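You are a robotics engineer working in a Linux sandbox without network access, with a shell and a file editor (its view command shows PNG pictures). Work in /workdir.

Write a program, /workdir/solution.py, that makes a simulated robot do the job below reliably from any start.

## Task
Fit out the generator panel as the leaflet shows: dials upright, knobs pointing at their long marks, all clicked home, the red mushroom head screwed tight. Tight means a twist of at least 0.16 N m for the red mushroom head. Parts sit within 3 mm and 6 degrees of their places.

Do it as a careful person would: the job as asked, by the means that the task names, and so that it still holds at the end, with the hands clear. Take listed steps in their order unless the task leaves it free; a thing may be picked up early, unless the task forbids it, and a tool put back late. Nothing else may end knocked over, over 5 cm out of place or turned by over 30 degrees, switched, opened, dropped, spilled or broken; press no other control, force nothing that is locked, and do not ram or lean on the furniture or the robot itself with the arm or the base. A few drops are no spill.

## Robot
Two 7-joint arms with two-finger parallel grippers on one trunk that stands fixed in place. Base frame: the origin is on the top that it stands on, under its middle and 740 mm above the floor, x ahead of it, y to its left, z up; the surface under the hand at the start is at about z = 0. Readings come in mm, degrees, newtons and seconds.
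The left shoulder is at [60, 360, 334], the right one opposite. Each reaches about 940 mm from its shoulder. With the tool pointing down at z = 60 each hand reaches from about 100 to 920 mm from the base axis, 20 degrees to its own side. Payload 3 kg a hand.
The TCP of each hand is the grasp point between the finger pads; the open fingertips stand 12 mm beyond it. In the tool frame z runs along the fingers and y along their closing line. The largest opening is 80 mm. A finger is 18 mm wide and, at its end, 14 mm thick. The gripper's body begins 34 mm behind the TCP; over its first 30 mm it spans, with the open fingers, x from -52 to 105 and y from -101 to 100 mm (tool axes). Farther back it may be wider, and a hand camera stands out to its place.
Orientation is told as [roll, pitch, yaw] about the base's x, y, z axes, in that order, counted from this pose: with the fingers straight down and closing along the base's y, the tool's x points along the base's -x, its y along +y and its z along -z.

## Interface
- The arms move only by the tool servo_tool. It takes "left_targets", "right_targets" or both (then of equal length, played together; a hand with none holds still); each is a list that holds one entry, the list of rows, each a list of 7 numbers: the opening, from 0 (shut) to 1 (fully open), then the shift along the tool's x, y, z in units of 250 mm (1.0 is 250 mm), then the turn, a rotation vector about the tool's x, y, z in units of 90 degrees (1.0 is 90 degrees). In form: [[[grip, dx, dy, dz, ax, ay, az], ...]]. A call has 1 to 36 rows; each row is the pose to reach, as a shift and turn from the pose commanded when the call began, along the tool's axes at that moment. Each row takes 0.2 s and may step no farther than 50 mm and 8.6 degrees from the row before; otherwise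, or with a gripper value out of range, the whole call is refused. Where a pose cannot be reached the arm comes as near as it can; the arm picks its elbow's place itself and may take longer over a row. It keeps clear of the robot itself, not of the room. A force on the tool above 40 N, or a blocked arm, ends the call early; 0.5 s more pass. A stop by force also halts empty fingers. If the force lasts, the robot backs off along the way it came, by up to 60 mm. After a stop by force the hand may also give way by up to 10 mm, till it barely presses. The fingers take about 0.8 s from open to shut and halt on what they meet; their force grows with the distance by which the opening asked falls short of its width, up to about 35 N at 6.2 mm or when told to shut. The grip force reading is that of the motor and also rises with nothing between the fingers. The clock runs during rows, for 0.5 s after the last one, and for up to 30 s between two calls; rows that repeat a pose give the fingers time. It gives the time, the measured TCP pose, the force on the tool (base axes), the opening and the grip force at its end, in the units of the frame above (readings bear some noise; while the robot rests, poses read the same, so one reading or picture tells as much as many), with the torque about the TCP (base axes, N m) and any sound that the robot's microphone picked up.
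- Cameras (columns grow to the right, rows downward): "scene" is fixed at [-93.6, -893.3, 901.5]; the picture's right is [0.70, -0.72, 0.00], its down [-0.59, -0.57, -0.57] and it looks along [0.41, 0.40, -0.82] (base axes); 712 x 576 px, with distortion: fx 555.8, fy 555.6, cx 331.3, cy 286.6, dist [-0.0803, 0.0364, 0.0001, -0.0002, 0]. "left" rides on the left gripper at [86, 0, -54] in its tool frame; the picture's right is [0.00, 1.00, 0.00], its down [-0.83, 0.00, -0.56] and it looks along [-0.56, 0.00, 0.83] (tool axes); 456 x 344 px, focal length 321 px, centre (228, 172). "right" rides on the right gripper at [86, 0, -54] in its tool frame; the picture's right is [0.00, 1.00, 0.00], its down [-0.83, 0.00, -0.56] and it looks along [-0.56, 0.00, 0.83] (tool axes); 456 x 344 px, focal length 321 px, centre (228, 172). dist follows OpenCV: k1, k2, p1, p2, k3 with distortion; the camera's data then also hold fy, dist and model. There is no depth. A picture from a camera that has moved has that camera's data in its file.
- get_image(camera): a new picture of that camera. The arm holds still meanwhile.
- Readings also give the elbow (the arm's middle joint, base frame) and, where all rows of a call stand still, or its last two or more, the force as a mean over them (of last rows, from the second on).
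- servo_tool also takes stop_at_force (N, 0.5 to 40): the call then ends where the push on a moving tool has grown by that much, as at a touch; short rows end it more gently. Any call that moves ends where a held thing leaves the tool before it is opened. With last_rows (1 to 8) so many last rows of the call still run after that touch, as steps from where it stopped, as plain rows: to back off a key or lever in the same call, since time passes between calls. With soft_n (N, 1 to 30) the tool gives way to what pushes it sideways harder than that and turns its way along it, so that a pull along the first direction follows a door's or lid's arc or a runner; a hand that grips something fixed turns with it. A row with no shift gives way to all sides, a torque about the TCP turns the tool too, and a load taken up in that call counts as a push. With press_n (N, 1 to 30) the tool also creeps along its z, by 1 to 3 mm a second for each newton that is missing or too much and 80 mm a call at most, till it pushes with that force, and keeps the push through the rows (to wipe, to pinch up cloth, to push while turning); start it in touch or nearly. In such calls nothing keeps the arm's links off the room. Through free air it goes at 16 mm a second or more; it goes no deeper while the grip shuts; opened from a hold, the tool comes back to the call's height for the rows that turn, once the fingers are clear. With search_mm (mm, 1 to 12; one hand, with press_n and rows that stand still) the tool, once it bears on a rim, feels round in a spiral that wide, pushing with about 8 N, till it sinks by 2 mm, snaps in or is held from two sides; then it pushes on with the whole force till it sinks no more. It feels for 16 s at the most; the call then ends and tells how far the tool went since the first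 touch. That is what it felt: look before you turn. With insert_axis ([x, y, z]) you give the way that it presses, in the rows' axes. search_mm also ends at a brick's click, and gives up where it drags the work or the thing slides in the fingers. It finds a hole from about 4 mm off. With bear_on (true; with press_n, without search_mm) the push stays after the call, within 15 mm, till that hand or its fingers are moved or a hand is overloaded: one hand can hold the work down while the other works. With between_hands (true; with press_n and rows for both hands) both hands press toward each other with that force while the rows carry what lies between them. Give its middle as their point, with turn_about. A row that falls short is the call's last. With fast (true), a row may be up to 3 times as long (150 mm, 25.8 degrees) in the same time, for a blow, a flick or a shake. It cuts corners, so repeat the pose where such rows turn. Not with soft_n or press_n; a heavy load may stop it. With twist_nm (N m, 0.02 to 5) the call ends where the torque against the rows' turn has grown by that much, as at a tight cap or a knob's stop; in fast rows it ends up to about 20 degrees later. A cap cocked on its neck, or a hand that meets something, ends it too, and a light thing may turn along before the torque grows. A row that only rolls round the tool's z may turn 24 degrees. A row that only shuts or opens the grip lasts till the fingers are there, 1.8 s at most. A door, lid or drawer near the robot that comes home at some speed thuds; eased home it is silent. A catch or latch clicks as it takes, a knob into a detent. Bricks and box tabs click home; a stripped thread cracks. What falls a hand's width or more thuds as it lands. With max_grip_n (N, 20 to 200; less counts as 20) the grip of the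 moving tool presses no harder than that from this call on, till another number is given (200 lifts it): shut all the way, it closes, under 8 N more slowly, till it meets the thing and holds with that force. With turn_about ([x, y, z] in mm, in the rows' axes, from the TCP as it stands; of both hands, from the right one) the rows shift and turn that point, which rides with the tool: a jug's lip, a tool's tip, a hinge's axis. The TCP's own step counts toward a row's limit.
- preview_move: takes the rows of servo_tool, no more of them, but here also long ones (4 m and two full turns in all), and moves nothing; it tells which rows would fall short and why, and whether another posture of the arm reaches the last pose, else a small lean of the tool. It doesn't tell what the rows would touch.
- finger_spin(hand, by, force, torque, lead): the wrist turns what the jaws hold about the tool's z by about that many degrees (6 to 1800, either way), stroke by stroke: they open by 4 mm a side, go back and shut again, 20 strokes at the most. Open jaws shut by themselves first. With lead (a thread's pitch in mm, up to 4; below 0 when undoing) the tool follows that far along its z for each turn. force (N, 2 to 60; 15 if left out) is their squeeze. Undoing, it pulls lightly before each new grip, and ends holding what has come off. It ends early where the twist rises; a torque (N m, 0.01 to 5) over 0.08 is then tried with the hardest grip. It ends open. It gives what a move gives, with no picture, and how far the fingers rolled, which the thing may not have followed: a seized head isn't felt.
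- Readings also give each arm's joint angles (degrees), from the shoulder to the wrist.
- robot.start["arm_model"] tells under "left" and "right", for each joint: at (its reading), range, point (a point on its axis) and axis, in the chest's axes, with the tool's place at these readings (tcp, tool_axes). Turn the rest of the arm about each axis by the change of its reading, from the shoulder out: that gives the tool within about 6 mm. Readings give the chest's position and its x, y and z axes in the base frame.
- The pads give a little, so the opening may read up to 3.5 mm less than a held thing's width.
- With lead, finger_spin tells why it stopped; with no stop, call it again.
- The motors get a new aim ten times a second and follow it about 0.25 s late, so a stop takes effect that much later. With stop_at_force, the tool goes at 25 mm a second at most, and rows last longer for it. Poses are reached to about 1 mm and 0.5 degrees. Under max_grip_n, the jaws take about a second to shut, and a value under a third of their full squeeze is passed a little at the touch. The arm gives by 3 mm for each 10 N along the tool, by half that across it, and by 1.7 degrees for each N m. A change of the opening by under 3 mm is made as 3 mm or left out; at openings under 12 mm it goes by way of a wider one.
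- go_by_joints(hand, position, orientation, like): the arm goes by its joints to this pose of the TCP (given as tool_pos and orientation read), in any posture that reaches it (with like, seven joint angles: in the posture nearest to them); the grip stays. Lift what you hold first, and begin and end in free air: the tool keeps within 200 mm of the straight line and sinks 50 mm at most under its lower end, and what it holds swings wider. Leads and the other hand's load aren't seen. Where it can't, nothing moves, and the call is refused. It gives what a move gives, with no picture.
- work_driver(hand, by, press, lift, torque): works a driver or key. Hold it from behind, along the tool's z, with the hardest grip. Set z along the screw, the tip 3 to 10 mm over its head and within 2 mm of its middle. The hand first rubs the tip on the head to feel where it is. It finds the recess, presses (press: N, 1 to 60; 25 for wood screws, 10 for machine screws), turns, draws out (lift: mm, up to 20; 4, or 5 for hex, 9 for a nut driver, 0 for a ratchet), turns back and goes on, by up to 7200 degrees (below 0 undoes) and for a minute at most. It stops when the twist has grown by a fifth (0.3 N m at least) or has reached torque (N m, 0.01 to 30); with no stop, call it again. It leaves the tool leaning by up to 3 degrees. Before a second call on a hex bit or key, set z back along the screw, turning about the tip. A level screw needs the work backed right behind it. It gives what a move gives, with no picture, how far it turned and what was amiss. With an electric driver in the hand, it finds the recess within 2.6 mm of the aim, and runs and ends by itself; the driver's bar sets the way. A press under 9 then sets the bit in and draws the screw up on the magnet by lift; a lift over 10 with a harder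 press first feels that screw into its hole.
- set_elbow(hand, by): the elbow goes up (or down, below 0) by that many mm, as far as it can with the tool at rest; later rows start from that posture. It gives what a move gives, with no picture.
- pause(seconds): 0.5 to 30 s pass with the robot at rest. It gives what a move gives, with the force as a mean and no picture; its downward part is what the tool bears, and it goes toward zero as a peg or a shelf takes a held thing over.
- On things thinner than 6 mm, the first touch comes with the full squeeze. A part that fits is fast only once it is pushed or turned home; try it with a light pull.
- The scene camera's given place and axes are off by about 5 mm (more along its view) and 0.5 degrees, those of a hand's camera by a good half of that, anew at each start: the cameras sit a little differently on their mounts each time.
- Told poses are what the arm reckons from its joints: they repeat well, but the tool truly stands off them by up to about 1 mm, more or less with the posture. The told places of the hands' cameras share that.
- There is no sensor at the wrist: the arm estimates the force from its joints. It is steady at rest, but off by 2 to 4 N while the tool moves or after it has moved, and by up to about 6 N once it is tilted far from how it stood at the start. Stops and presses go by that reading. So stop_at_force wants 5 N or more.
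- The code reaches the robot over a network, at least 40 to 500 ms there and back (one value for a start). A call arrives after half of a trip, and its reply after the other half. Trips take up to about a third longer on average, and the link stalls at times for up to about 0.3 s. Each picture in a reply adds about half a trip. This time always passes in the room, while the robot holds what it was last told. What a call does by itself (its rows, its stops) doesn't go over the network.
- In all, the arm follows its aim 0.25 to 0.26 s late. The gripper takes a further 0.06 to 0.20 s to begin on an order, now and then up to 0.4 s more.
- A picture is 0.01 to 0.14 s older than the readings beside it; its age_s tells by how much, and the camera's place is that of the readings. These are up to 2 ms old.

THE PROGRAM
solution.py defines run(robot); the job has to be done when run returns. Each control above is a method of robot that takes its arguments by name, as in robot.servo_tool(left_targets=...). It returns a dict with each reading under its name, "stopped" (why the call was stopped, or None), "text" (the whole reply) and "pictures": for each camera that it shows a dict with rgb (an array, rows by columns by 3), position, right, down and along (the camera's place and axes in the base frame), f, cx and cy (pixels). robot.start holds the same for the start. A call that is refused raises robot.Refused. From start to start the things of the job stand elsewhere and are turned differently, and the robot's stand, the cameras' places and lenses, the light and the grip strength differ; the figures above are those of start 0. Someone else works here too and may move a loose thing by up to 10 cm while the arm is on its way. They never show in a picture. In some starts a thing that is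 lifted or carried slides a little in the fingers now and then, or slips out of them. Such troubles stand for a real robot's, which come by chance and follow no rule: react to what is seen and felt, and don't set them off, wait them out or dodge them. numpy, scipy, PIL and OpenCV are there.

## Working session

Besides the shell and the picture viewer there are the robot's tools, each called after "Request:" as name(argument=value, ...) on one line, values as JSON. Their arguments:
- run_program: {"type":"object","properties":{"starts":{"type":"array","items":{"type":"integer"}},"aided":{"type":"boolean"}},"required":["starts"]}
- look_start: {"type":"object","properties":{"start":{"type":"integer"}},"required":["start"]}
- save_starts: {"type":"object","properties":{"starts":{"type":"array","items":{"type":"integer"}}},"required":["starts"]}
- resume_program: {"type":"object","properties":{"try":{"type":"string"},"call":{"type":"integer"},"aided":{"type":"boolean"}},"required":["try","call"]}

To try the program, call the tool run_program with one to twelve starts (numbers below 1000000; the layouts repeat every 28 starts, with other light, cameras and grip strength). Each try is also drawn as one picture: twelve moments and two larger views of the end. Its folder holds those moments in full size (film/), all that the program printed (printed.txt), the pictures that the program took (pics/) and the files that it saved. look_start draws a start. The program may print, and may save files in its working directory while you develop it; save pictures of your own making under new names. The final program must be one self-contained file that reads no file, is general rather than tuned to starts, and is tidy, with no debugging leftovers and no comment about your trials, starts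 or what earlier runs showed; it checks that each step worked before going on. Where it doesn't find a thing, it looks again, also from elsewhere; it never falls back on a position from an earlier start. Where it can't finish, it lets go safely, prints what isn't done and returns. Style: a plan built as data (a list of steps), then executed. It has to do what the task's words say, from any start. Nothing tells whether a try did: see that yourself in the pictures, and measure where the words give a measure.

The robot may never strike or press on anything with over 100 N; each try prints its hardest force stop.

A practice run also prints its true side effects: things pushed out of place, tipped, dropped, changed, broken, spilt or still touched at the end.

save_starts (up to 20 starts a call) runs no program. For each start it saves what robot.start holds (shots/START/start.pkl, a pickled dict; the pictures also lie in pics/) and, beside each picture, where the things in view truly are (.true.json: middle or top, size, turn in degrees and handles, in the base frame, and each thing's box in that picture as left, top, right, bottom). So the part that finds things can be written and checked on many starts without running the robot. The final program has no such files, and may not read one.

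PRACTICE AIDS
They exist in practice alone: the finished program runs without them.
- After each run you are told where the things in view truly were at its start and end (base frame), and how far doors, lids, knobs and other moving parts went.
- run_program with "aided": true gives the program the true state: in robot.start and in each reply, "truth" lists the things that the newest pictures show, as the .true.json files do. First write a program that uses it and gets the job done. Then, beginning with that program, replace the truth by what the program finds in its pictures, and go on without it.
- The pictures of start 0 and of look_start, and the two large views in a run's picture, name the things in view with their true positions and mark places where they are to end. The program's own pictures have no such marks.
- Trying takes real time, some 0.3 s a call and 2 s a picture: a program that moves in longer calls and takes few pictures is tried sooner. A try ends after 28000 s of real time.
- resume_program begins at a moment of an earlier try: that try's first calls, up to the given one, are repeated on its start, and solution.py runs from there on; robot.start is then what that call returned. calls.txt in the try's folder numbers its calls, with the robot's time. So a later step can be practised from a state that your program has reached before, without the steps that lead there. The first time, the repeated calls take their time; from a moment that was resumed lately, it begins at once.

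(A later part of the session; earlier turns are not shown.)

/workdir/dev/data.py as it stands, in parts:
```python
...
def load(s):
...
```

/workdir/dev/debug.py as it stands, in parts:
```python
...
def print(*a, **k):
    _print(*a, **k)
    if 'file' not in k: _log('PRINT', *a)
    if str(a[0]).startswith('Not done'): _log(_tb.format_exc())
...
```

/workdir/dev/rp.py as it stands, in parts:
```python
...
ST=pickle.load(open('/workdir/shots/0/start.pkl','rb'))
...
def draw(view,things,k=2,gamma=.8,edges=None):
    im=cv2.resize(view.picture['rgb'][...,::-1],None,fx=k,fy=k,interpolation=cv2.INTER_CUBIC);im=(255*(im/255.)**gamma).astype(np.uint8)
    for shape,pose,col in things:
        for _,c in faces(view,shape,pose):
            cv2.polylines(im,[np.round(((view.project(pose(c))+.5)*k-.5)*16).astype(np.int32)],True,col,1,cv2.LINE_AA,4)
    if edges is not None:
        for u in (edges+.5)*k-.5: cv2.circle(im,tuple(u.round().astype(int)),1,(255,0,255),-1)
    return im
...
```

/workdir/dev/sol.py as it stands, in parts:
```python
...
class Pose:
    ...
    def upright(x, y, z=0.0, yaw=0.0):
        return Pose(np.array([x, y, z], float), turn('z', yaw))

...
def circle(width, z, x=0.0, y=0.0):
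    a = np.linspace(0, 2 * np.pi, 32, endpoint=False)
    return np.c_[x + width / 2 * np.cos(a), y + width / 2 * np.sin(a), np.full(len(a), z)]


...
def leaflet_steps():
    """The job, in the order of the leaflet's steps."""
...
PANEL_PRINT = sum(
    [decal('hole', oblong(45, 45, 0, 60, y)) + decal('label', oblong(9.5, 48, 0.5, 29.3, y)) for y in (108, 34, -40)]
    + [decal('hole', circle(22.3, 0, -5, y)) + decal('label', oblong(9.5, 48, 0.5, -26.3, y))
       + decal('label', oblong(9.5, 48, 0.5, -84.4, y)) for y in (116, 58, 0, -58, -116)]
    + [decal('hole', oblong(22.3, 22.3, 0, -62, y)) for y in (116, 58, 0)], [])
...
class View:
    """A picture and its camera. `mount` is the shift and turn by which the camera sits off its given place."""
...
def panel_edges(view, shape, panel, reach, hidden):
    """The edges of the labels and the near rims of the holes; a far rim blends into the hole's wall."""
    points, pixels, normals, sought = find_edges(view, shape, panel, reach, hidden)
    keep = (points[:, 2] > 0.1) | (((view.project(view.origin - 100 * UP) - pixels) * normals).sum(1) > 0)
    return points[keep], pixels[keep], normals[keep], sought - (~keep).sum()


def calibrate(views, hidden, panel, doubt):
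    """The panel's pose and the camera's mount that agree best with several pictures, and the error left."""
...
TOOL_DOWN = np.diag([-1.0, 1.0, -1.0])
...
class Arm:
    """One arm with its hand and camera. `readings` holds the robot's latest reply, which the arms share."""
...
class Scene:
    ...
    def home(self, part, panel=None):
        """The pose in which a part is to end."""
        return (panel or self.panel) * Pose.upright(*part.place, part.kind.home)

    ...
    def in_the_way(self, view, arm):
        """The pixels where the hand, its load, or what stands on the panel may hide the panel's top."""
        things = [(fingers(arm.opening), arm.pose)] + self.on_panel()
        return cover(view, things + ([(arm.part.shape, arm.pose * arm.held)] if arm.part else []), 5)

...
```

Request:
run_program(starts=[125,126,127,128,129,130,131,132,133,134,135,136], aided=false)

```text
start 125: the program ran to its end; ended at 783 s after 323 calls; force stops 0; side effects: none; picture: runs/032_start125/film.png
truly, at the start (base frame, mm): yellow stop collar middle [494.0, -243.0, 5.0], turned -88.0 degrees; black panel meter middle [221.0, -144.0, 21.0], turned -81.0 degrees; grey panel meter middle [446.0, -137.0, 21.0], turned -79.0 degrees; white panel meter middle [319.0, -140.0, 21.0], turned -107.0 degrees; white pilot lamp middle [344.0, -749.0, 19.0], turned -96.0 degrees; yellow pilot lamp middle [247.0, -674.0, 19.0], turned -91.0 degrees; green pilot lamp middle [304.0, -661.0, 19.0], turned -72.0 degrees; blue pilot lamp middle [421.0, -688.0, 19.0], turned -83.0 degrees; red pilot lamp middle [238.0, -720.0, 19.0], turned -83.0 degrees; square green pushbutton middle [358.0, -676.0, 19.0], turned -95.0 degrees; square red pushbutton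 middle [428.0, -745.0, 19.0], turned -86.0 degrees; square black pushbutton middle [151.0, -535.0, 19.0], turned -91.0 degrees; black pointer knob middle [296.0, -212.0, 10.0], turned -123.0 degrees; blue pointer knob middle [191.0, -219.0, 10.0], turned -115.0 degrees; red mushroom head middle [366.0, -240.0, 13.0], turned -97.0 degrees; leaflet middle [586.0, -507.0, 133.0], turned -98.0 degrees
truly, at the end (base frame, mm): yellow stop collar middle [390.0, -562.0, 55.0], turned -40.0 degrees; black panel meter middle [390.0, -342.0, 41.0], turned -90.0 degrees; grey panel meter middle [390.0, -416.0, 41.0], turned -90.0 degrees; white panel meter middle [390.0, -490.0, 41.0], turned -90.0 degrees; white pilot lamp middle [325.0, -334.0, 45.0], turned -36.0 degrees; yellow pilot lamp middle [325.0, -392.0, 45.0], turned -41.0 degrees; green pilot lamp middle [325.0, -450.0, 45.0], turned -20.0 degrees; blue pilot lamp middle [325.0, -508.0, 45.0], turned 142.0 degrees; red pilot lamp middle [325.0, -566.0, 45.0], turned -16.0 degrees; square green pushbutton middle [268.0, -334.0, 45.0], turned -1.0 degrees; square red pushbutton middle [268.0, -392.0, 45.0], turned 0.0 degrees; square black pushbutton middle [268.0, -450.0, 45.0], turned 0.0 degrees; black pointer knob middle [268.0, -508.0, 60.0], turned -90.0 degrees; blue pointer knob middle [268.0, -566.0, 60.0], turned -91.0 degrees; red mushroom head middle [390.0, -562.0, 78.0], turned -12.0 degrees; leaflet middle [586.0, -507.0, 133.0], turned -98.0 degrees
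grey meter: the grey meter does not show in its place

start 126: the program ran to its end; ended at 739 s after 330 calls; force stops 0; side effects: none; picture: runs/032_start126/film.png
truly, at the start (base frame, mm): yellow stop collar middle [465.0, -136.0, 5.0], turned -96.0 degrees; black panel meter middle [251.0, -64.0, 21.0], turned -128.0 degrees; grey panel meter middle [416.0, -56.0, 21.0], turned -108.0 degrees; white panel meter middle [345.0, -33.0, 21.0], turned -92.0 degrees; white pilot lamp middle [346.0, -640.0, 19.0], turned -79.0 degrees; yellow pilot lamp middle [239.0, -562.0, 19.0], turned -92.0 degrees; green pilot lamp middle [114.0, -577.0, 19.0], turned -86.0 degrees; blue pilot lamp middle [412.0, -544.0, 19.0], turned -109.0 degrees; red pilot lamp middle [408.0, -636.0, 19.0], turned -84.0 degrees; square green pushbutton middle [464.0, -454.0, 19.0], turned -73.0 degrees; square red pushbutton middle [504.0, -556.0, 19.0], turned -116.0 degrees; square black pushbutton middle [179.0, -550.0, 19.0], turned -100.0 degrees; black pointer knob middle [191.0, -238.0, 10.0], turned -84.0 degrees; red mushroom head middle [372.0, -131.0, 13.0], turned -86.0 degrees; leaflet middle [615.0, -275.0, 133.0], turned -93.0 degrees; teal caddy middle [333.0, 125.0, 14.0], turned -90.0 degrees
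truly, at the end (base frame, mm): yellow stop collar middle [390.0, -462.0, 55.0], turned 39.0 degrees; black panel meter middle [390.0, -242.0, 41.0], turned -90.0 degrees; grey panel meter middle [390.0, -316.0, 41.0], turned -90.0 degrees; white panel meter middle [390.0, -390.0, 41.0], turned -90.0 degrees; white pilot lamp middle [325.0, -234.0, 45.0], turned -12.0 degrees; yellow pilot lamp middle [325.0, -292.0, 45.0], turned -32.0 degrees; green pilot lamp middle [325.0, -350.0, 45.0], turned -11.0 degrees; blue pilot lamp middle [325.0, -408.0, 45.0], turned -65.0 degrees; red pilot lamp middle [325.0, -466.0, 45.0], turned -69.0 degrees; square green pushbutton middle [268.0, -234.0, 45.0], turned -90.0 degrees; square red pushbutton middle [268.0, -292.0, 45.0], turned 0.0 degrees; square black pushbutton middle [268.0, -350.0, 45.0], turned 0.0 degrees; black pointer knob middle [268.0, -408.0, 60.0], turned -87.0 degrees; blue pointer knob middle [268.0, -466.0, 60.0], turned -89.0 degrees; red mushroom head middle [390.0, -462.0, 78.0], turned -145.0 degrees; leaflet middle [615.0, -275.0, 133.0], turned -93.0 degrees
white meter: the fingers missed the white meter

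start 127: the program ran to its end; ended at 709 s after 318 calls; force stops 0; side effects: none; picture: runs/032_start127/film.png
truly, at the start (base frame, mm): yellow stop collar middle [439.0, -263.0, 5.0], turned -109.0 degrees; black panel meter middle [178.0, -217.0, 21.0], turned -78.0 degrees; grey panel meter middle [472.0, -135.0, 21.0], turned -64.0 degrees; white panel meter middle [367.0, -162.0, 21.0], turned -80.0 degrees; white pilot lamp middle [408.0, -755.0, 19.0], turned -100.0 degrees; yellow pilot lamp middle [180.0, -610.0, 19.0], turned -90.0 degrees; green pilot lamp middle [240.0, -723.0, 19.0], turned -89.0 degrees; blue pilot lamp middle [296.0, -654.0, 19.0], turned -127.0 degrees; red pilot lamp middle [325.0, -744.0, 19.0], turned -117.0 degrees; square green pushbutton middle [371.0, -665.0, 19.0], turned -95.0 degrees; square red pushbutton middle [488.0, -700.0, 19.0], turned -104.0 degrees; square black pushbutton middle [108.0, -619.0, 19.0], turned -129.0 degrees; black pointer knob middle [301.0, -230.0, 10.0], turned -80.0 degrees; blue pointer knob middle [288.0, -179.0, 10.0], turned -101.0 degrees; red mushroom head middle [366.0, -245.0, 13.0], turned -72.0 degrees; teal caddy middle [333.0, 25.0, 14.0], turned -90.0 degrees
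truly, at the end (base frame, mm): yellow stop collar middle [391.0, -562.0, 55.0], turned 169.0 degrees; black panel meter middle [390.0, -342.0, 41.0], turned -90.0 degrees; grey panel meter middle [390.0, -416.0, 41.0], turned -90.0 degrees; white panel meter middle [390.0, -490.0, 41.0], turned -90.0 degrees; white pilot lamp middle [325.0, -334.0, 45.0], turned -47.0 degrees; yellow pilot lamp middle [325.0, -392.0, 45.0], turned -7.0 degrees; green pilot lamp middle [325.0, -450.0, 45.0], turned -67.0 degrees; blue pilot lamp middle [325.0, -508.0, 45.0], turned -66.0 degrees; red pilot lamp middle [325.0, -566.0, 45.0], turned -64.0 degrees; square green pushbutton middle [268.0, -334.0, 45.0], turned 0.0 degrees; square red pushbutton middle [268.0, -392.0, 45.0], turned 0.0 degrees; square black pushbutton middle [268.0, -450.0, 45.0], turned -90.0 degrees; black pointer knob middle [268.0, -508.0, 60.0], turned -91.0 degrees; blue pointer knob middle [268.0, -566.0, 60.0], turned -91.0 degrees; red mushroom head middle [390.0, -562.0, 78.0], turned -153.0 degrees; leaflet middle [597.0, -419.0, 133.0], turned -94.0 degrees

start 128: the program ran to its end; ended at 852 s after 347 calls; force stops 0; side effects: none; picture: runs/032_start128/film.png
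truly, at the start (base frame, mm): yellow stop collar middle [433.0, -49.0, 5.0], turned -90.0 degrees; grey panel meter middle [414.0, 48.0, 21.0], turned -121.0 degrees; white panel meter middle [293.0, 24.0, 21.0], turned -97.0 degrees; white pilot lamp middle [417.0, -535.0, 19.0], turned -64.0 degrees; yellow pilot lamp middle [218.0, -478.0, 19.0], turned -83.0 degrees; green pilot lamp middle [245.0, -557.0, 19.0], turned -85.0 degrees; blue pilot lamp middle [435.0, -448.0, 19.0], turned -77.0 degrees; red pilot lamp middle [297.0, -503.0, 19.0], turned -100.0 degrees; square green pushbutton middle [365.0, -451.0, 19.0], turned -114.0 degrees; square red pushbutton middle [506.0, -515.0, 19.0], turned -93.0 degrees; square black pushbutton middle [209.0, -423.0, 19.0], turned -63.0 degrees; black pointer knob middle [197.0, -111.0, 10.0], turned -105.0 degrees; blue pointer knob middle [190.0, -58.0, 10.0], turned -111.0 degrees; red mushroom head middle [364.0, -26.0, 13.0], turned -109.0 degrees; leaflet middle [598.0, -174.0, 133.0], turned -87.0 degrees
truly, at the end (base frame, mm): yellow stop collar middle [390.0, -362.0, 55.0], turned -75.0 degrees; black panel meter middle [390.0, -142.0, 41.0], turned -90.0 degrees; grey panel meter middle [390.0, -216.0, 41.0], turned -90.0 degrees; white panel meter middle [390.0, -290.0, 41.0], turned -90.0 degrees; white pilot lamp middle [325.0, -134.0, 45.0], turned -4.0 degrees; yellow pilot lamp middle [325.0, -192.0, 45.0], turned -16.0 degrees; green pilot lamp middle [325.0, -250.0, 45.0], turned -10.0 degrees; blue pilot lamp middle [325.0, -308.0, 45.0], turned -45.0 degrees; red pilot lamp middle [325.0, -366.0, 45.0], turned -71.0 degrees; square green pushbutton middle [268.0, -134.0, 45.0], turned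 -180.0 degrees; square red pushbutton middle [268.0, -192.0, 45.0], turned -90.0 degrees; square black pushbutton middle [268.0, -250.0, 45.0], turned 180.0 degrees; black pointer knob middle [268.0, -308.0, 60.0], turned -91.0 degrees; blue pointer knob middle [268.0, -366.0, 60.0], turned -91.0 degrees; red mushroom head middle [390.0, -362.0, 78.0], turned -161.0 degrees; leaflet middle [598.0, -174.0, 133.0], turned -87.0 degrees
blue lamp: things have shifted round the blue lamp
black button: go_by_joints was refused: it found no way there; nothing moved

start 129: the program ran to its end; ended at 994 s after 422 calls; force stops 0; side effects: none; picture: runs/032_start129/film.png
truly, at the start (base frame, mm): yellow stop collar middle [441.0, -234.0, 5.0], turned -85.0 degrees; black panel meter middle [152.0, -249.0, 21.0], turned -94.0 degrees; grey panel meter middle [510.0, -209.0, 21.0], turned -81.0 degrees; white panel meter middle [310.0, -138.0, 21.0], turned -127.0 degrees; white pilot lamp middle [420.0, -725.0, 19.0], turned -93.0 degrees; yellow pilot lamp middle [195.0, -542.0, 19.0], turned -66.0 degrees; green pilot lamp middle [245.0, -740.0, 19.0], turned -70.0 degrees; blue pilot lamp middle [354.0, -722.0, 19.0], turned -91.0 degrees; red pilot lamp middle [228.0, -660.0, 19.0], turned -61.0 degrees; square green pushbutton middle [361.0, -662.0, 19.0], turned -86.0 degrees; square red pushbutton middle [477.0, -726.0, 19.0], turned -89.0 degrees; square black pushbutton middle [171.0, -616.0, 19.0], turned -117.0 degrees; black pointer knob middle [304.0, -220.0, 10.0], turned -90.0 degrees; blue pointer knob middle [243.0, -230.0, 10.0], turned -108.0 degrees; red mushroom head middle [374.0, -223.0, 13.0], turned -75.0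 degrees; teal caddy middle [333.0, 25.0, 14.0], turned -90.0 degrees
truly, at the end (base frame, mm): yellow stop collar middle [391.0, -562.0, 55.0], turned 27.0 degrees; black panel meter middle [390.0, -342.0, 41.0], turned -90.0 degrees; grey panel meter middle [390.0, -416.0, 41.0], turned -90.0 degrees; white panel meter middle [390.0, -490.0, 41.0], turned -90.0 degrees; white pilot lamp middle [325.0, -334.0, 45.0], turned -41.0 degrees; yellow pilot lamp middle [325.0, -392.0, 45.0], turned -30.0 degrees; green pilot lamp middle [325.0, -450.0, 45.0], turned -11.0 degrees; blue pilot lamp middle [325.0, -508.0, 45.0], turned -39.0 degrees; red pilot lamp middle [325.0, -566.0, 45.0], turned -9.0 degrees; square green pushbutton middle [268.0, -334.0, 45.0], turned 0.0 degrees; square red pushbutton middle [268.0, -392.0, 45.0], turned -1.0 degrees; square black pushbutton middle [268.0, -450.0, 45.0], turned -90.0 degrees; black pointer knob middle [268.0, -508.0, 60.0], turned -90.0 degrees; blue pointer knob middle [243.0, -230.0, 10.0], turned -108.0 degrees; red mushroom head middle [390.0, -562.0, 78.0], turned 4.0 degrees; leaflet middle [590.0, -483.0, 133.0], turned -90.0 degrees
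blue knob: the pictures of the panel disagree by 1.1 pixels
blue knob: the pictures of the panel disagree by 0.9 pixels
blue knob: the pictures of the panel disagree by 1.0 pixels
blue knob: the pictures of the panel disagree by 1.1 pixels
blue knob: the pictures of the panel disagree by 1.1 pixels
blue knob: the pictures of the panel disagree by 1.0 pixels
blue knob: the pictures of the panel disagree by 1.0 pixels
blue knob: the pictures of the panel disagree by 1.0 pixels
blue knob: the pictures of the panel disagree by 1.0 pixels
blue knob: the pictures of the panel disagree by 1.0 pixels
blue knob: the pictures of the panel disagree by 0.9 pixels
blue knob: the pictures of the panel disagree by 1.0 pixels
blue knob: the pictures of the panel disagree by 0.8 pixels
blue knob: the pictures of the panel disagree by 1.1 pixels
Not done: fit the blue knob: too many attempts have failed

start 130: the program ran to its end; ended at 709 s after 333 calls; force stops 0; side effects: none; picture: runs/032_start130/film.png
truly, at the start (base frame, mm): yellow stop collar middle [433.0, -147.0, 5.0], turned -92.0 degrees; grey panel meter middle [467.0, -39.0, 21.0], turned -65.0 degrees; white panel meter middle [373.0, -67.0, 21.0], turned -76.0 degrees; white pilot lamp middle [437.0, -618.0, 19.0], turned -78.0 degrees; yellow pilot lamp middle [280.0, -557.0, 19.0], turned -88.0 degrees; green pilot lamp middle [194.0, -636.0, 19.0], turned -117.0 degrees; blue pilot lamp middle [367.0, -627.0, 19.0], turned -97.0 degrees; red pilot lamp middle [248.0, -612.0, 19.0], turned -82.0 degrees; square green pushbutton middle [366.0, -554.0, 19.0], turned -93.0 degrees; square red pushbutton middle [493.0, -614.0, 19.0], turned -70.0 degrees; square black pushbutton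 middle [198.0, -553.0, 19.0], turned -101.0 degrees; black pointer knob middle [186.0, -262.0, 10.0], turned -126.0 degrees; red mushroom head middle [368.0, -137.0, 13.0], turned -84.0 degrees; leaflet middle [602.0, -319.0, 133.0], turned -95.0 degrees
truly, at the end (base frame, mm): yellow stop collar middle [390.0, -463.0, 55.0], turned -174.0 degrees; black panel meter middle [390.0, -242.0, 41.0], turned -90.0 degrees; grey panel meter middle [390.0, -316.0, 41.0], turned -90.0 degrees; white panel meter middle [390.0, -390.0, 41.0], turned -90.0 degrees; white pilot lamp middle [325.0, -234.0, 45.0], turned -19.0 degrees; yellow pilot lamp middle [325.0, -292.0, 45.0], turned -35.0 degrees; green pilot lamp middle [325.0, -350.0, 45.0], turned -50.0 degrees; blue pilot lamp middle [325.0, -408.0, 45.0], turned -60.0 degrees; red pilot lamp middle [325.0, -466.0, 45.0], turned -55.0 degrees; square green pushbutton middle [268.0, -234.0, 45.0], turned 0.0 degrees; square red pushbutton middle [268.0, -292.0, 45.0], turned 0.0 degrees; square black pushbutton middle [268.0, -350.0, 45.0], turned 0.0 degrees; black pointer knob middle [268.0, -408.0, 60.0], turned -89.0 degrees; blue pointer knob middle [268.0, -466.0, 60.0], turned -90.0 degrees; red mushroom head middle [390.0, -462.0, 78.0], turned -56.0 degrees; leaflet middle [602.0, -319.0, 133.0], turned -95.0 degrees
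red mushroom head: the red mushroom head slipped out of the fingers

start 131: the program ran to its end; ended at 697 s after 324 calls; force stops 0; side effects: none; picture: runs/032_start131/film.png
truly, at the start (base frame, mm): yellow stop collar middle [447.0, -236.0, 5.0], turned -68.0 degrees; black panel meter middle [180.0, -209.0, 21.0], turned -86.0 degrees; grey panel meter middle [400.0, -149.0, 21.0], turned -58.0 degrees; white panel meter middle [307.0, -158.0, 21.0], turned -112.0 degrees; white pilot lamp middle [360.0, -753.0, 19.0], turned -74.0 degrees; yellow pilot lamp middle [169.0, -542.0, 19.0], turned -52.0 degrees; green pilot lamp middle [238.0, -732.0, 19.0], turned -90.0 degrees; blue pilot lamp middle [406.0, -689.0, 19.0], turned -103.0 degrees; red pilot lamp middle [230.0, -651.0, 19.0], turned -57.0 degrees; square green pushbutton middle [347.0, -656.0, 19.0], turned -61.0 degrees; square red pushbutton middle [432.0, -736.0, 19.0], turned -96.0 degrees; square black pushbutton middle [169.0, -679.0, 19.0], turned -57.0 degrees; black pointer knob middle [290.0, -225.0, 10.0], turned -104.0 degrees; blue pointer knob middle [241.0, -207.0, 10.0], turned -93.0 degrees; red mushroom head middle [371.0, -232.0, 13.0], turned -87.0 degrees; leaflet middle [580.0, -526.0, 133.0], turned -85.0 degrees
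truly, at the end (base frame, mm): yellow stop collar middle [390.0, -561.0, 55.0], turned 179.0 degrees; black panel meter middle [390.0, -342.0, 41.0], turned -90.0 degrees; grey panel meter middle [390.0, -416.0, 41.0], turned -90.0 degrees; white panel meter middle [390.0, -490.0, 41.0], turned -90.0 degrees; white pilot lamp middle [325.0, -334.0, 45.0], turned -14.0 degrees; yellow pilot lamp middle [325.0, -392.0, 45.0], turned 8.0 degrees; green pilot lamp middle [325.0, -450.0, 45.0], turned -38.0 degrees; blue pilot lamp middle [325.0, -508.0, 45.0], turned -58.0 degrees; red pilot lamp middle [325.0, -566.0, 45.0], turned -19.0 degrees; square green pushbutton middle [268.0, -334.0, 45.0], turned 0.0 degrees; square red pushbutton middle [268.0, -392.0, 45.0], turned 0.0 degrees; square black pushbutton middle [268.0, -450.0, 45.0], turned 0.0 degrees; black pointer knob middle [268.0, -508.0, 60.0], turned -91.0 degrees; blue pointer knob middle [268.0, -566.0, 60.0], turned -90.0 degrees; red mushroom head middle [390.0, -562.0, 78.0], turned -24.0 degrees; leaflet middle [580.0, -526.0, 133.0], turned -85.0 degrees
white meter: the white meter does not show in its place

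start 132: the program ran to its end; ended at 882 s after 342 calls; force stops 0; side effects: none; picture: runs/032_start132/film.png
truly, at the start (base frame, mm): yellow stop collar middle [481.0, -112.0, 5.0], turned -110.0 degrees; black panel meter middle [226.0, -56.0, 21.0], turned -60.0 degrees; grey panel meter middle [406.0, -60.0, 21.0], turned -90.0 degrees; white panel meter middle [330.0, -48.0, 21.0], turned -100.0 degrees; white pilot lamp middle [471.0, -539.0, 19.0], turned -113.0 degrees; yellow pilot lamp middle [257.0, -526.0, 19.0], turned -94.0 degrees; green pilot lamp middle [154.0, -545.0, 19.0], turned -97.0 degrees; blue pilot lamp middle [420.0, -547.0, 19.0], turned -87.0 degrees; red pilot lamp middle [208.0, -596.0, 19.0], turned -61.0 degrees; square green pushbutton middle [368.0, -571.0, 19.0], turned -70.0 degrees; square red pushbutton middle [431.0, -643.0, 19.0], turned -78.0 degrees; square black pushbutton middle [137.0, -495.0, 19.0], turned -110.0 degrees; black pointer knob middle [314.0, -143.0, 10.0], turned -82.0 degrees; red mushroom head middle [378.0, -130.0, 13.0], turned -93.0 degrees; leaflet middle [604.0, -406.0, 133.0], turned -89.0 degrees; teal caddy middle [333.0, 125.0, 14.0], turned -90.0 degrees
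truly, at the end (base frame, mm): yellow stop collar middle [390.0, -462.0, 55.0], turned -102.0 degrees; black panel meter middle [390.0, -242.0, 41.0], turned -89.0 degrees; grey panel meter middle [390.0, -316.0, 41.0], turned -90.0 degrees; white panel meter middle [390.0, -390.0, 41.0], turned -90.0 degrees; white pilot lamp middle [325.0, -234.0, 45.0], turned 149.0 degrees; yellow pilot lamp middle [325.0, -292.0, 45.0], turned 50.0 degrees; green pilot lamp middle [325.0, -350.0, 45.0], turned -35.0 degrees; blue pilot lamp middle [325.0, -408.0, 45.0], turned -4.0 degrees; red pilot lamp middle [325.0, -466.0, 45.0], turned -22.0 degrees; square green pushbutton middle [268.0, -234.0, 45.0], turned 0.0 degrees; square red pushbutton middle [268.0, -292.0, 45.0], turned 1.0 degrees; square black pushbutton middle [268.0, -350.0, 45.0], turned 0.0 degrees; black pointer knob middle [268.0, -408.0, 60.0], turned -91.0 degrees; blue pointer knob middle [268.0, -466.0, 60.0], turned -90.0 degrees; red mushroom head middle [390.0, -462.0, 78.0], turned -144.0 degrees; leaflet middle [604.0, -406.0, 133.0], turned -89.0 degrees
white lamp: go_by_joints was refused: it found no way there; nothing moved

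start 133: the program ran to its end; ended at 769 s after 358 calls; force stops 0; side effects: none; picture: runs/032_start133/film.png
truly, at the start (base frame, mm): yellow stop collar middle [448.0, -256.0, 5.0], turned -93.0 degrees; black panel meter middle [137.0, -192.0, 21.0], turned -82.0 degrees; grey panel meter middle [452.0, -166.0, 21.0], turned -59.0 degrees; white panel meter middle [279.0, -168.0, 21.0], turned -73.0 degrees; white pilot lamp middle [384.0, -719.0, 19.0], turned -90.0 degrees; yellow pilot lamp middle [204.0, -667.0, 19.0], turned -107.0 degrees; green pilot lamp middle [215.0, -742.0, 19.0], turned -89.0 degrees; blue pilot lamp middle [422.0, -623.0, 19.0], turned -82.0 degrees; red pilot lamp middle [305.0, -658.0, 19.0], turned -112.0 degrees; square green pushbutton middle [372.0, -659.0, 19.0], turned -81.0 degrees; square red pushbutton middle [429.0, -716.0, 19.0], turned -90.0 degrees; square black pushbutton middle [143.0, -623.0, 19.0], turned -68.0 degrees; black pointer knob middle [191.0, -297.0, 10.0], turned -70.0 degrees; blue pointer knob middle [284.0, -264.0, 10.0], turned -96.0 degrees; red mushroom head middle [352.0, -199.0, 13.0], turned -99.0 degrees; leaflet middle [614.0, -490.0, 133.0], turned -94.0 degrees
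truly, at the end (base frame, mm): yellow stop collar middle [391.0, -561.0, 55.0], turned -56.0 degrees; black panel meter middle [390.0, -342.0, 41.0], turned -90.0 degrees; grey panel meter middle [390.0, -416.0, 41.0], turned -90.0 degrees; white panel meter middle [390.0, -490.0, 41.0], turned -90.0 degrees; white pilot lamp middle [325.0, -334.0, 45.0], turned -45.0 degrees; yellow pilot lamp middle [325.0, -392.0, 45.0], turned -46.0 degrees; green pilot lamp middle [325.0, -450.0, 45.0], turned -28.0 degrees; blue pilot lamp middle [325.0, -508.0, 45.0], turned 1.0 degrees; red pilot lamp middle [325.0, -566.0, 45.0], turned -75.0 degrees; square green pushbutton middle [268.0, -334.0, 45.0], turned 0.0 degrees; square red pushbutton middle [268.0, -392.0, 45.0], turned -89.0 degrees; square black pushbutton middle [268.0, -450.0, 45.0], turned -1.0 degrees; black pointer knob middle [268.0, -508.0, 60.0], turned -89.0 degrees; blue pointer knob middle [268.0, -566.0, 60.0], turned -89.0 degrees; red mushroom head middle [390.0, -562.0, 78.0], turned 114.0 degrees; leaflet middle [614.0, -490.0, 133.0], turned -94.0 degrees

start 134: the program ran to its end; ended at 791 s after 366 calls; force stops 0; side effects: none; picture: runs/032_start134/film.png
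truly, at the start (base frame, mm): yellow stop collar middle [487.0, -239.0, 5.0], turned -84.0 degrees; black panel meter middle [132.0, -200.0, 21.0], turned -118.0 degrees; grey panel meter middle [413.0, -168.0, 21.0], turned -102.0 degrees; white panel meter middle [342.0, -153.0, 21.0], turned -95.0 degrees; white pilot lamp middle [358.0, -755.0, 19.0], turned -77.0 degrees; yellow pilot lamp middle [313.0, -660.0, 19.0], turned -81.0 degrees; green pilot lamp middle [172.0, -724.0, 19.0], turned -57.0 degrees; blue pilot lamp middle [432.0, -660.0, 19.0], turned -82.0 degrees; red pilot lamp middle [247.0, -695.0, 19.0], turned -90.0 degrees; square green pushbutton middle [373.0, -660.0, 19.0], turned -92.0 degrees; square red pushbutton middle [411.0, -721.0, 19.0], turned -60.0 degrees; square black pushbutton middle [200.0, -639.0, 19.0], turned -109.0 degrees; black pointer knob middle [287.0, -223.0, 10.0], turned -103.0 degrees; blue pointer knob middle [183.0, -294.0, 10.0], turned -114.0 degrees; red mushroom head middle [364.0, -238.0, 13.0], turned -90.0 degrees; teal caddy middle [333.0, 25.0, 14.0], turned -90.0 degrees
truly, at the end (base frame, mm): yellow stop collar middle [389.0, -562.0, 55.0], turned 36.0 degrees; black panel meter middle [390.0, -342.0, 41.0], turned -90.0 degrees; grey panel meter middle [390.0, -416.0, 41.0], turned -90.0 degrees; white panel meter middle [390.0, -490.0, 41.0], turned -90.0 degrees; white pilot lamp middle [325.0, -334.0, 45.0], turned -17.0 degrees; yellow pilot lamp middle [325.0, -392.0, 45.0], turned -29.0 degrees; green pilot lamp middle [325.0, -450.0, 45.0], turned 18.0 degrees; blue pilot lamp middle [325.0, -508.0, 45.0], turned -52.0 degrees; red pilot lamp middle [325.0, -566.0, 45.0], turned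 -31.0 degrees; square green pushbutton middle [268.0, -334.0, 45.0], turned 0.0 degrees; square red pushbutton middle [268.0, -392.0, 45.0], turned -90.0 degrees; square black pushbutton middle [268.0, -450.0, 45.0], turned 0.0 degrees; black pointer knob middle [268.0, -508.0, 60.0], turned -90.0 degrees; blue pointer knob middle [268.0, -566.0, 60.0], turned -90.0 degrees; red mushroom head middle [390.0, -562.0, 78.0], turned -6.0 degrees; leaflet middle [594.0, -506.0, 133.0], turned -97.0 degrees
white meter: the fingers missed the white meter
blue knob: things have shifted round the blue knob

start 135: the program ran to its end; ended at 748 s after 307 calls; force stops 0; side effects: none; picture: runs/032_start135/film.png
truly, at the start (base frame, mm): yellow stop collar middle [421.0, -256.0, 5.0], turned -91.0 degrees; black panel meter middle [168.0, -183.0, 21.0], turned -74.0 degrees; grey panel meter middle [508.0, -157.0, 21.0], turned -122.0 degrees; white panel meter middle [430.0, -149.0, 21.0], turned -75.0 degrees; white pilot lamp middle [480.0, -701.0, 19.0], turned -69.0 degrees; yellow pilot lamp middle [292.0, -650.0, 19.0], turned -118.0 degrees; green pilot lamp middle [227.0, -744.0, 19.0], turned -93.0 degrees; blue pilot lamp middle [385.0, -724.0, 19.0], turned -87.0 degrees; red pilot lamp middle [180.0, -611.0, 19.0], turned -82.0 degrees; square green pushbutton middle [481.0, -619.0, 19.0], turned -64.0 degrees; square red pushbutton middle [546.0, -687.0, 19.0], turned -95.0 degrees; square black pushbutton middle [191.0, -660.0, 19.0], turned -85.0 degrees; black pointer knob middle [311.0, -200.0, 10.0], turned -85.0 degrees; blue pointer knob middle [238.0, -234.0, 10.0], turned -62.0 degrees; red mushroom head middle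 [470.0, -362.0, 13.0], turned -84.0 degrees; teal caddy middle [333.0, 25.0, 14.0], turned -90.0 degrees
truly, at the end (base frame, mm): yellow stop collar middle [390.0, -561.0, 55.0], turned 164.0 degrees; black panel meter middle [390.0, -342.0, 41.0], turned -90.0 degrees; grey panel meter middle [390.0, -416.0, 41.0], turned -90.0 degrees; white panel meter middle [390.0, -490.0, 41.0], turned -90.0 degrees; white pilot lamp middle [325.0, -334.0, 45.0], turned -48.0 degrees; yellow pilot lamp middle [325.0, -392.0, 45.0], turned -58.0 degrees; green pilot lamp middle [325.0, -450.0, 45.0], turned -26.0 degrees; blue pilot lamp middle [325.0, -508.0, 45.0], turned -42.0 degrees; red pilot lamp middle [325.0, -566.0, 45.0], turned -44.0 degrees; square green pushbutton middle [268.0, -334.0, 45.0], turned 90.0 degrees; square red pushbutton middle [268.0, -392.0, 45.0], turned 0.0 degrees; square black pushbutton middle [268.0, -450.0, 45.0], turned 0.0 degrees; black pointer knob middle [268.0, -508.0, 60.0], turned -91.0 degrees; blue pointer knob middle [268.0, -566.0, 60.0], turned -90.0 degrees; red mushroom head middle [390.0, -562.0, 78.0], turned -14.0 degrees; leaflet middle [616.0, -427.0, 133.0], turned -91.0 degrees

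start 136: the program ran to its end; ended at 634 s after 294 calls; force stops 0; side effects: none; picture: runs/032_start136/film.png
truly, at the start (base frame, mm): yellow stop collar middle [443.0, -227.0, 5.0], turned -88.0 degrees; black panel meter middle [250.0, -167.0, 21.0], turned -99.0 degrees; grey panel meter middle [516.0, -191.0, 21.0], turned -74.0 degrees; white panel meter middle [400.0, -146.0, 21.0], turned -114.0 degrees; white pilot lamp middle [349.0, -734.0, 19.0], turned -91.0 degrees; yellow pilot lamp middle [191.0, -593.0, 19.0], turned -108.0 degrees; green pilot lamp middle [271.0, -642.0, 19.0], turned -105.0 degrees; blue pilot lamp middle [456.0, -638.0, 19.0], turned -99.0 degrees; red pilot lamp middle [302.0, -713.0, 19.0], turned -97.0 degrees; square green pushbutton middle [368.0, -648.0, 19.0], turned -106.0 degrees; square red pushbutton middle [431.0, -726.0, 19.0], turned -121.0 degrees; square black pushbutton middle [179.0, -681.0, 19.0], turned -96.0 degrees; black pointer knob middle [296.0, -245.0, 10.0], turned -88.0 degrees; blue pointer knob middle [181.0, -216.0, 10.0], turned -69.0 degrees; red mushroom head middle [377.0, -246.0, 13.0], turned -98.0 degrees; leaflet middle [597.0, -491.0, 133.0], turned -87.0 degrees
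truly, at the end (base frame, mm): yellow stop collar middle [391.0, -562.0, 55.0], turned -149.0 degrees; black panel meter middle [390.0, -342.0, 41.0], turned -90.0 degrees; grey panel meter middle [390.0, -416.0, 41.0], turned -90.0 degrees; white panel meter middle [390.0, -490.0, 41.0], turned -90.0 degrees; white pilot lamp middle [325.0, -334.0, 45.0], turned -31.0 degrees; yellow pilot lamp middle [325.0, -392.0, 45.0], turned -108.0 degrees; green pilot lamp middle [325.0, -450.0, 45.0], turned -46.0 degrees; blue pilot lamp middle [325.0, -508.0, 45.0], turned -78.0 degrees; red pilot lamp middle [325.0, -566.0, 45.0], turned -45.0 degrees; square green pushbutton middle [268.0, -334.0, 45.0], turned -1.0 degrees; square red pushbutton middle [268.0, -392.0, 45.0], turned -90.0 degrees; square black pushbutton middle [268.0, -450.0, 45.0], turned 0.0 degrees; black pointer knob middle [268.0, -508.0, 60.0], turned -91.0 degrees; blue pointer knob middle [268.0, -566.0, 60.0], turned -92.0 degrees; red mushroom head middle [390.0, -562.0, 78.0], turned 162.0 degrees; leaflet middle [597.0, -491.0, 133.0], turned -87.0 degrees
```

```bash
cd /workdir; md5sum solution.py; ls runs/032_start129/pics | grep png | tr '\n' ' '; echo; cat runs/032_start129/pics/000_left.json | head -c 700; echo; grep -h "calibrate \[" runs/0{26,29,30}*/log.txt | awk '{print}' | grep -o "^\[ *[0-9]*\|yaw.*err [0-9.]*" | paste - - | awk '$2>60 || $1 ~ /\[[0-9][0-9][0-9]/' | cut -c1-120
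```

```text
6cecf37743e767b3377836f2224617ba  solution.py
000_left.png 000_right.png 000_scene.png 005_right.png 008_right.png 010_right.png 012_right.png 015_right.png 017_right.png 020_right.png 022_right.png 025_right.png 027_right.png 030_right.png 032_right.png 037_right.png 045_right.png 060_right.png 070_right.png 082_right.png 093_right.png 104_right.png 113_right.png 124_right.png 134_right.png 143_right.png 152_right.png 168_right.png 176_right.png 186_right.png 192_right.png 202_right.png 211_right.png 220_right.png 229_right.png 239_right.png 247_right.png 257_right.png 265_right.png 275_right.png 283_right.png 295_right.png 303_right.png 313_right.png 322_right.png 331_right.png 340_right.png 348_left.png 350_left.png 353_left.png 355_left.png 357_left.png 359_left.png 361_left.png 363_left.png 365_left.png 367_left.png 370_left.png 372_left.png 374_left.png 376_left.png 378_left.png 380_left.png 382_left.png 384_left.png 386_left.png 389_left.png 391_left.png 393_left.png 395_left.png 397_left.png 399_left.png 401_left.png 403_left.png 406_left.png 408_left.png 410_left.png 412_left.png 414_left.png 416_left.png 418_left.png 420_left.png 422_left.png 425_left.png 427_left.png 429_left.png 431_left.png 433_left.png 435_left.png 437_left.png 439_left.png 441_left.png 443_left.png 446_left.png 448_left.png 450_left.png 452_left.png 454_left.png 456_left.png 458_left.png 460_left.png 462_left.png 464_left.png 469_right.png 
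{"position": [390.1, -91.8, 422.9], "right": [-0.0026, 1.0, -0.0013], "down": [0.828, 0.0028, 0.5607], "along": [0.5607, 0.0004, -0.828], "f": 321.1, "cx": 228.0, "cy": 172.0, "age_s": 0.022}
[298	yaw -0.23 mount [0.69, -1.43, -0.98, 0.03, 0.12, -0.32] err 0.12
[242	yaw -0.45 mount [2.01, 0.32, 2.61, -0.35, 0.04, -0.36] err 0.20
[247	yaw 0.11 mount [-1.11, 1.67, -2.86, 0.07, -0.18, -0.22] err 0.10
[325	yaw -0.33 mount [-0.9, -0.06, 5.83, -0.22, 0.24, -0.38] err 0.14
[263	yaw -0.31 mount [1.27, 4.29, 0.11, 0.22, 0.16, -0.15] err 0.15
[103	yaw 0.02 mount [1.89, 2.44, 2.51, 0.18, -0.11, -0.1] err 0.10
[309	yaw -0.18 mount [1.01, 2.25, 4.87, -0.52, 0.29, -0.41] err 0.10
[302	yaw -0.35 mount [0.99, -0.72, 3.35, 0.04, 0.26, -0.66] err 0.14
[286	yaw -0.13 mount [2.63, -2.21, -3.18, -0.0, 0.12, -0.12] err 0.12
[286	yaw 0.13 mount [0.46, -0.21, 1.1, 0.16, -0.17, -0.02] err 0.23
[287	yaw 0.38 mount [-0.41, 2.72, -0.17, 0.07, -0.54, 0.18] err 0.29
[286	yaw 0.35 mount [-2.45, -1.76, -3.16, -0.18, -0.16, -0.02] err 0.14
[264	yaw 0.02 mount [-1.04, -1.35, -1.85, -0.02, 0.02, -0.08] err 0.14
[291	yaw -0.20 mount [1.41, 2.15, -6.67, 0.05, 0.16, 0.04] err 0.11
[262	yaw 0.26 mount [3.9, 0.82, -2.27, -0.31, -0.25, -0.02] err 0.25
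[279	yaw 0.07 mount [-0.14, 0.73, -2.87, -0.09, -0.07, 0.03] err 0.12
[288	yaw -0.04 mount [1.23, 1.07, -1.69, 0.18, -0.03, -0.03] err 0.25
[278	yaw -0.21 mount [-1.69, 0.9, -3.65, -0.2, 0.03, -0.21] err 0.12
[281	yaw -0.45 mount [2.19, 1.15, -2.1, -0.18, 0.17, -0.45] err 0.11
[259	yaw -0.14 mount [0.0, 0.02, -9.14, 0.12, 0.17, -0.02] err 0.14
[283	yaw 0.16 mount [-0.64, 0.17, 4.56, -0.29, -0.22, 0.13] err 0.15
```

```bash
cd /workdir/dev; cat > y7.py <<'E'
from rp import *
import json
from PIL import Image
def pic(run,name):
    d=json.load(open(f'/workdir/runs/{run}/pics/{name}.json'));d={k:np.array(v) if isinstance(v,list) else v for k,v in d.items()}
    d['rgb']=np.array(Image.open(f'/workdir/runs/{run}/pics/{name}.png').convert('RGB'));return d
def tool_of(p):
    C=np.array([p['right'],p['down'],p['along']]).T
    Ct=np.array([[0,1,0],[-np.cos(np.radians(34.2)),0,-np.sin(np.radians(34.2))],[-np.sin(np.radians(34.2)),0,np.cos(np.radians(34.2))]]).T
    R=Rotation.from_matrix(C@Ct.T).as_matrix();return Pose(p['position']-R@[86,0,-54],R)
def setup(run,names,panel,nm,side='left'):
    rd=dict(ST);arms=[Arm(Rob,k,rd) for k in('right','left')];sc=Scene(leaflet_steps(),arms);sc.panel=panel
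    for p in sc.parts[:nm]: p.pose,p.mounted=sc.home(p),True
    a=arms[side=='left'];views=[];hid=[]
    for n in names:
        p=pic(run,n);T=tool_of(p);rd[side+'_tool_pos']=T.p;rd[side+'_orientation']=Rotation.from_matrix(T.R@TOOL_DOWN).as_euler('xyz',degrees=True)
        views.append(View(p));hid.append(sc.in_the_way(views[-1],a))
    return sc,views,hid
if __name__=='__main__':
    sc,views,hid=setup('032_start129',['005_right','008_right','010_right','012_right','015_right'][1:],Pose.upright(330,-450,50),0,'right')
    P,m,e=calibrate(views,hid,sc.panel,20);print('right',P.p,P.yaw,m,e)
    sc,views,hid=setup('032_start129',['348_left','350_left','353_left','355_left'],P,14)
    ims=[draw(v,[(PANEL_PRINT,sc.panel,(0,255,0))],k=1.5) for v in views]
    P2,m,e=calibrate(views,hid,sc.panel,0.7);print(P2.p,P2.yaw,m,e)
    for im,v,h in zip(ims,views,hid):
        for u in (panel_edges(v,PANEL_PRINT,P2,2,h)[1]+.5)*1.5-.5: cv2.circle(im,tuple(u.round().astype(int)),1,(255,0,255),-1)
    cv2.imwrite('/workdir/view/a.png',np.vstack([np.hstack(ims[:2]),np.hstack(ims[2:])]))
E
python3 y7.py
```

```text
right [ 330.36 -450.17   50.  ] -0.5561812129964244 [ 3.37  0.21  3.1  -0.08  0.03 -0.17] 0.11831517559207944
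[ 325.65 -446.39   50.  ] -0.5385475133288876 [ 0.75 -8.08 -3.8   0.4   0.54  0.31] 1.0616558550230062
```

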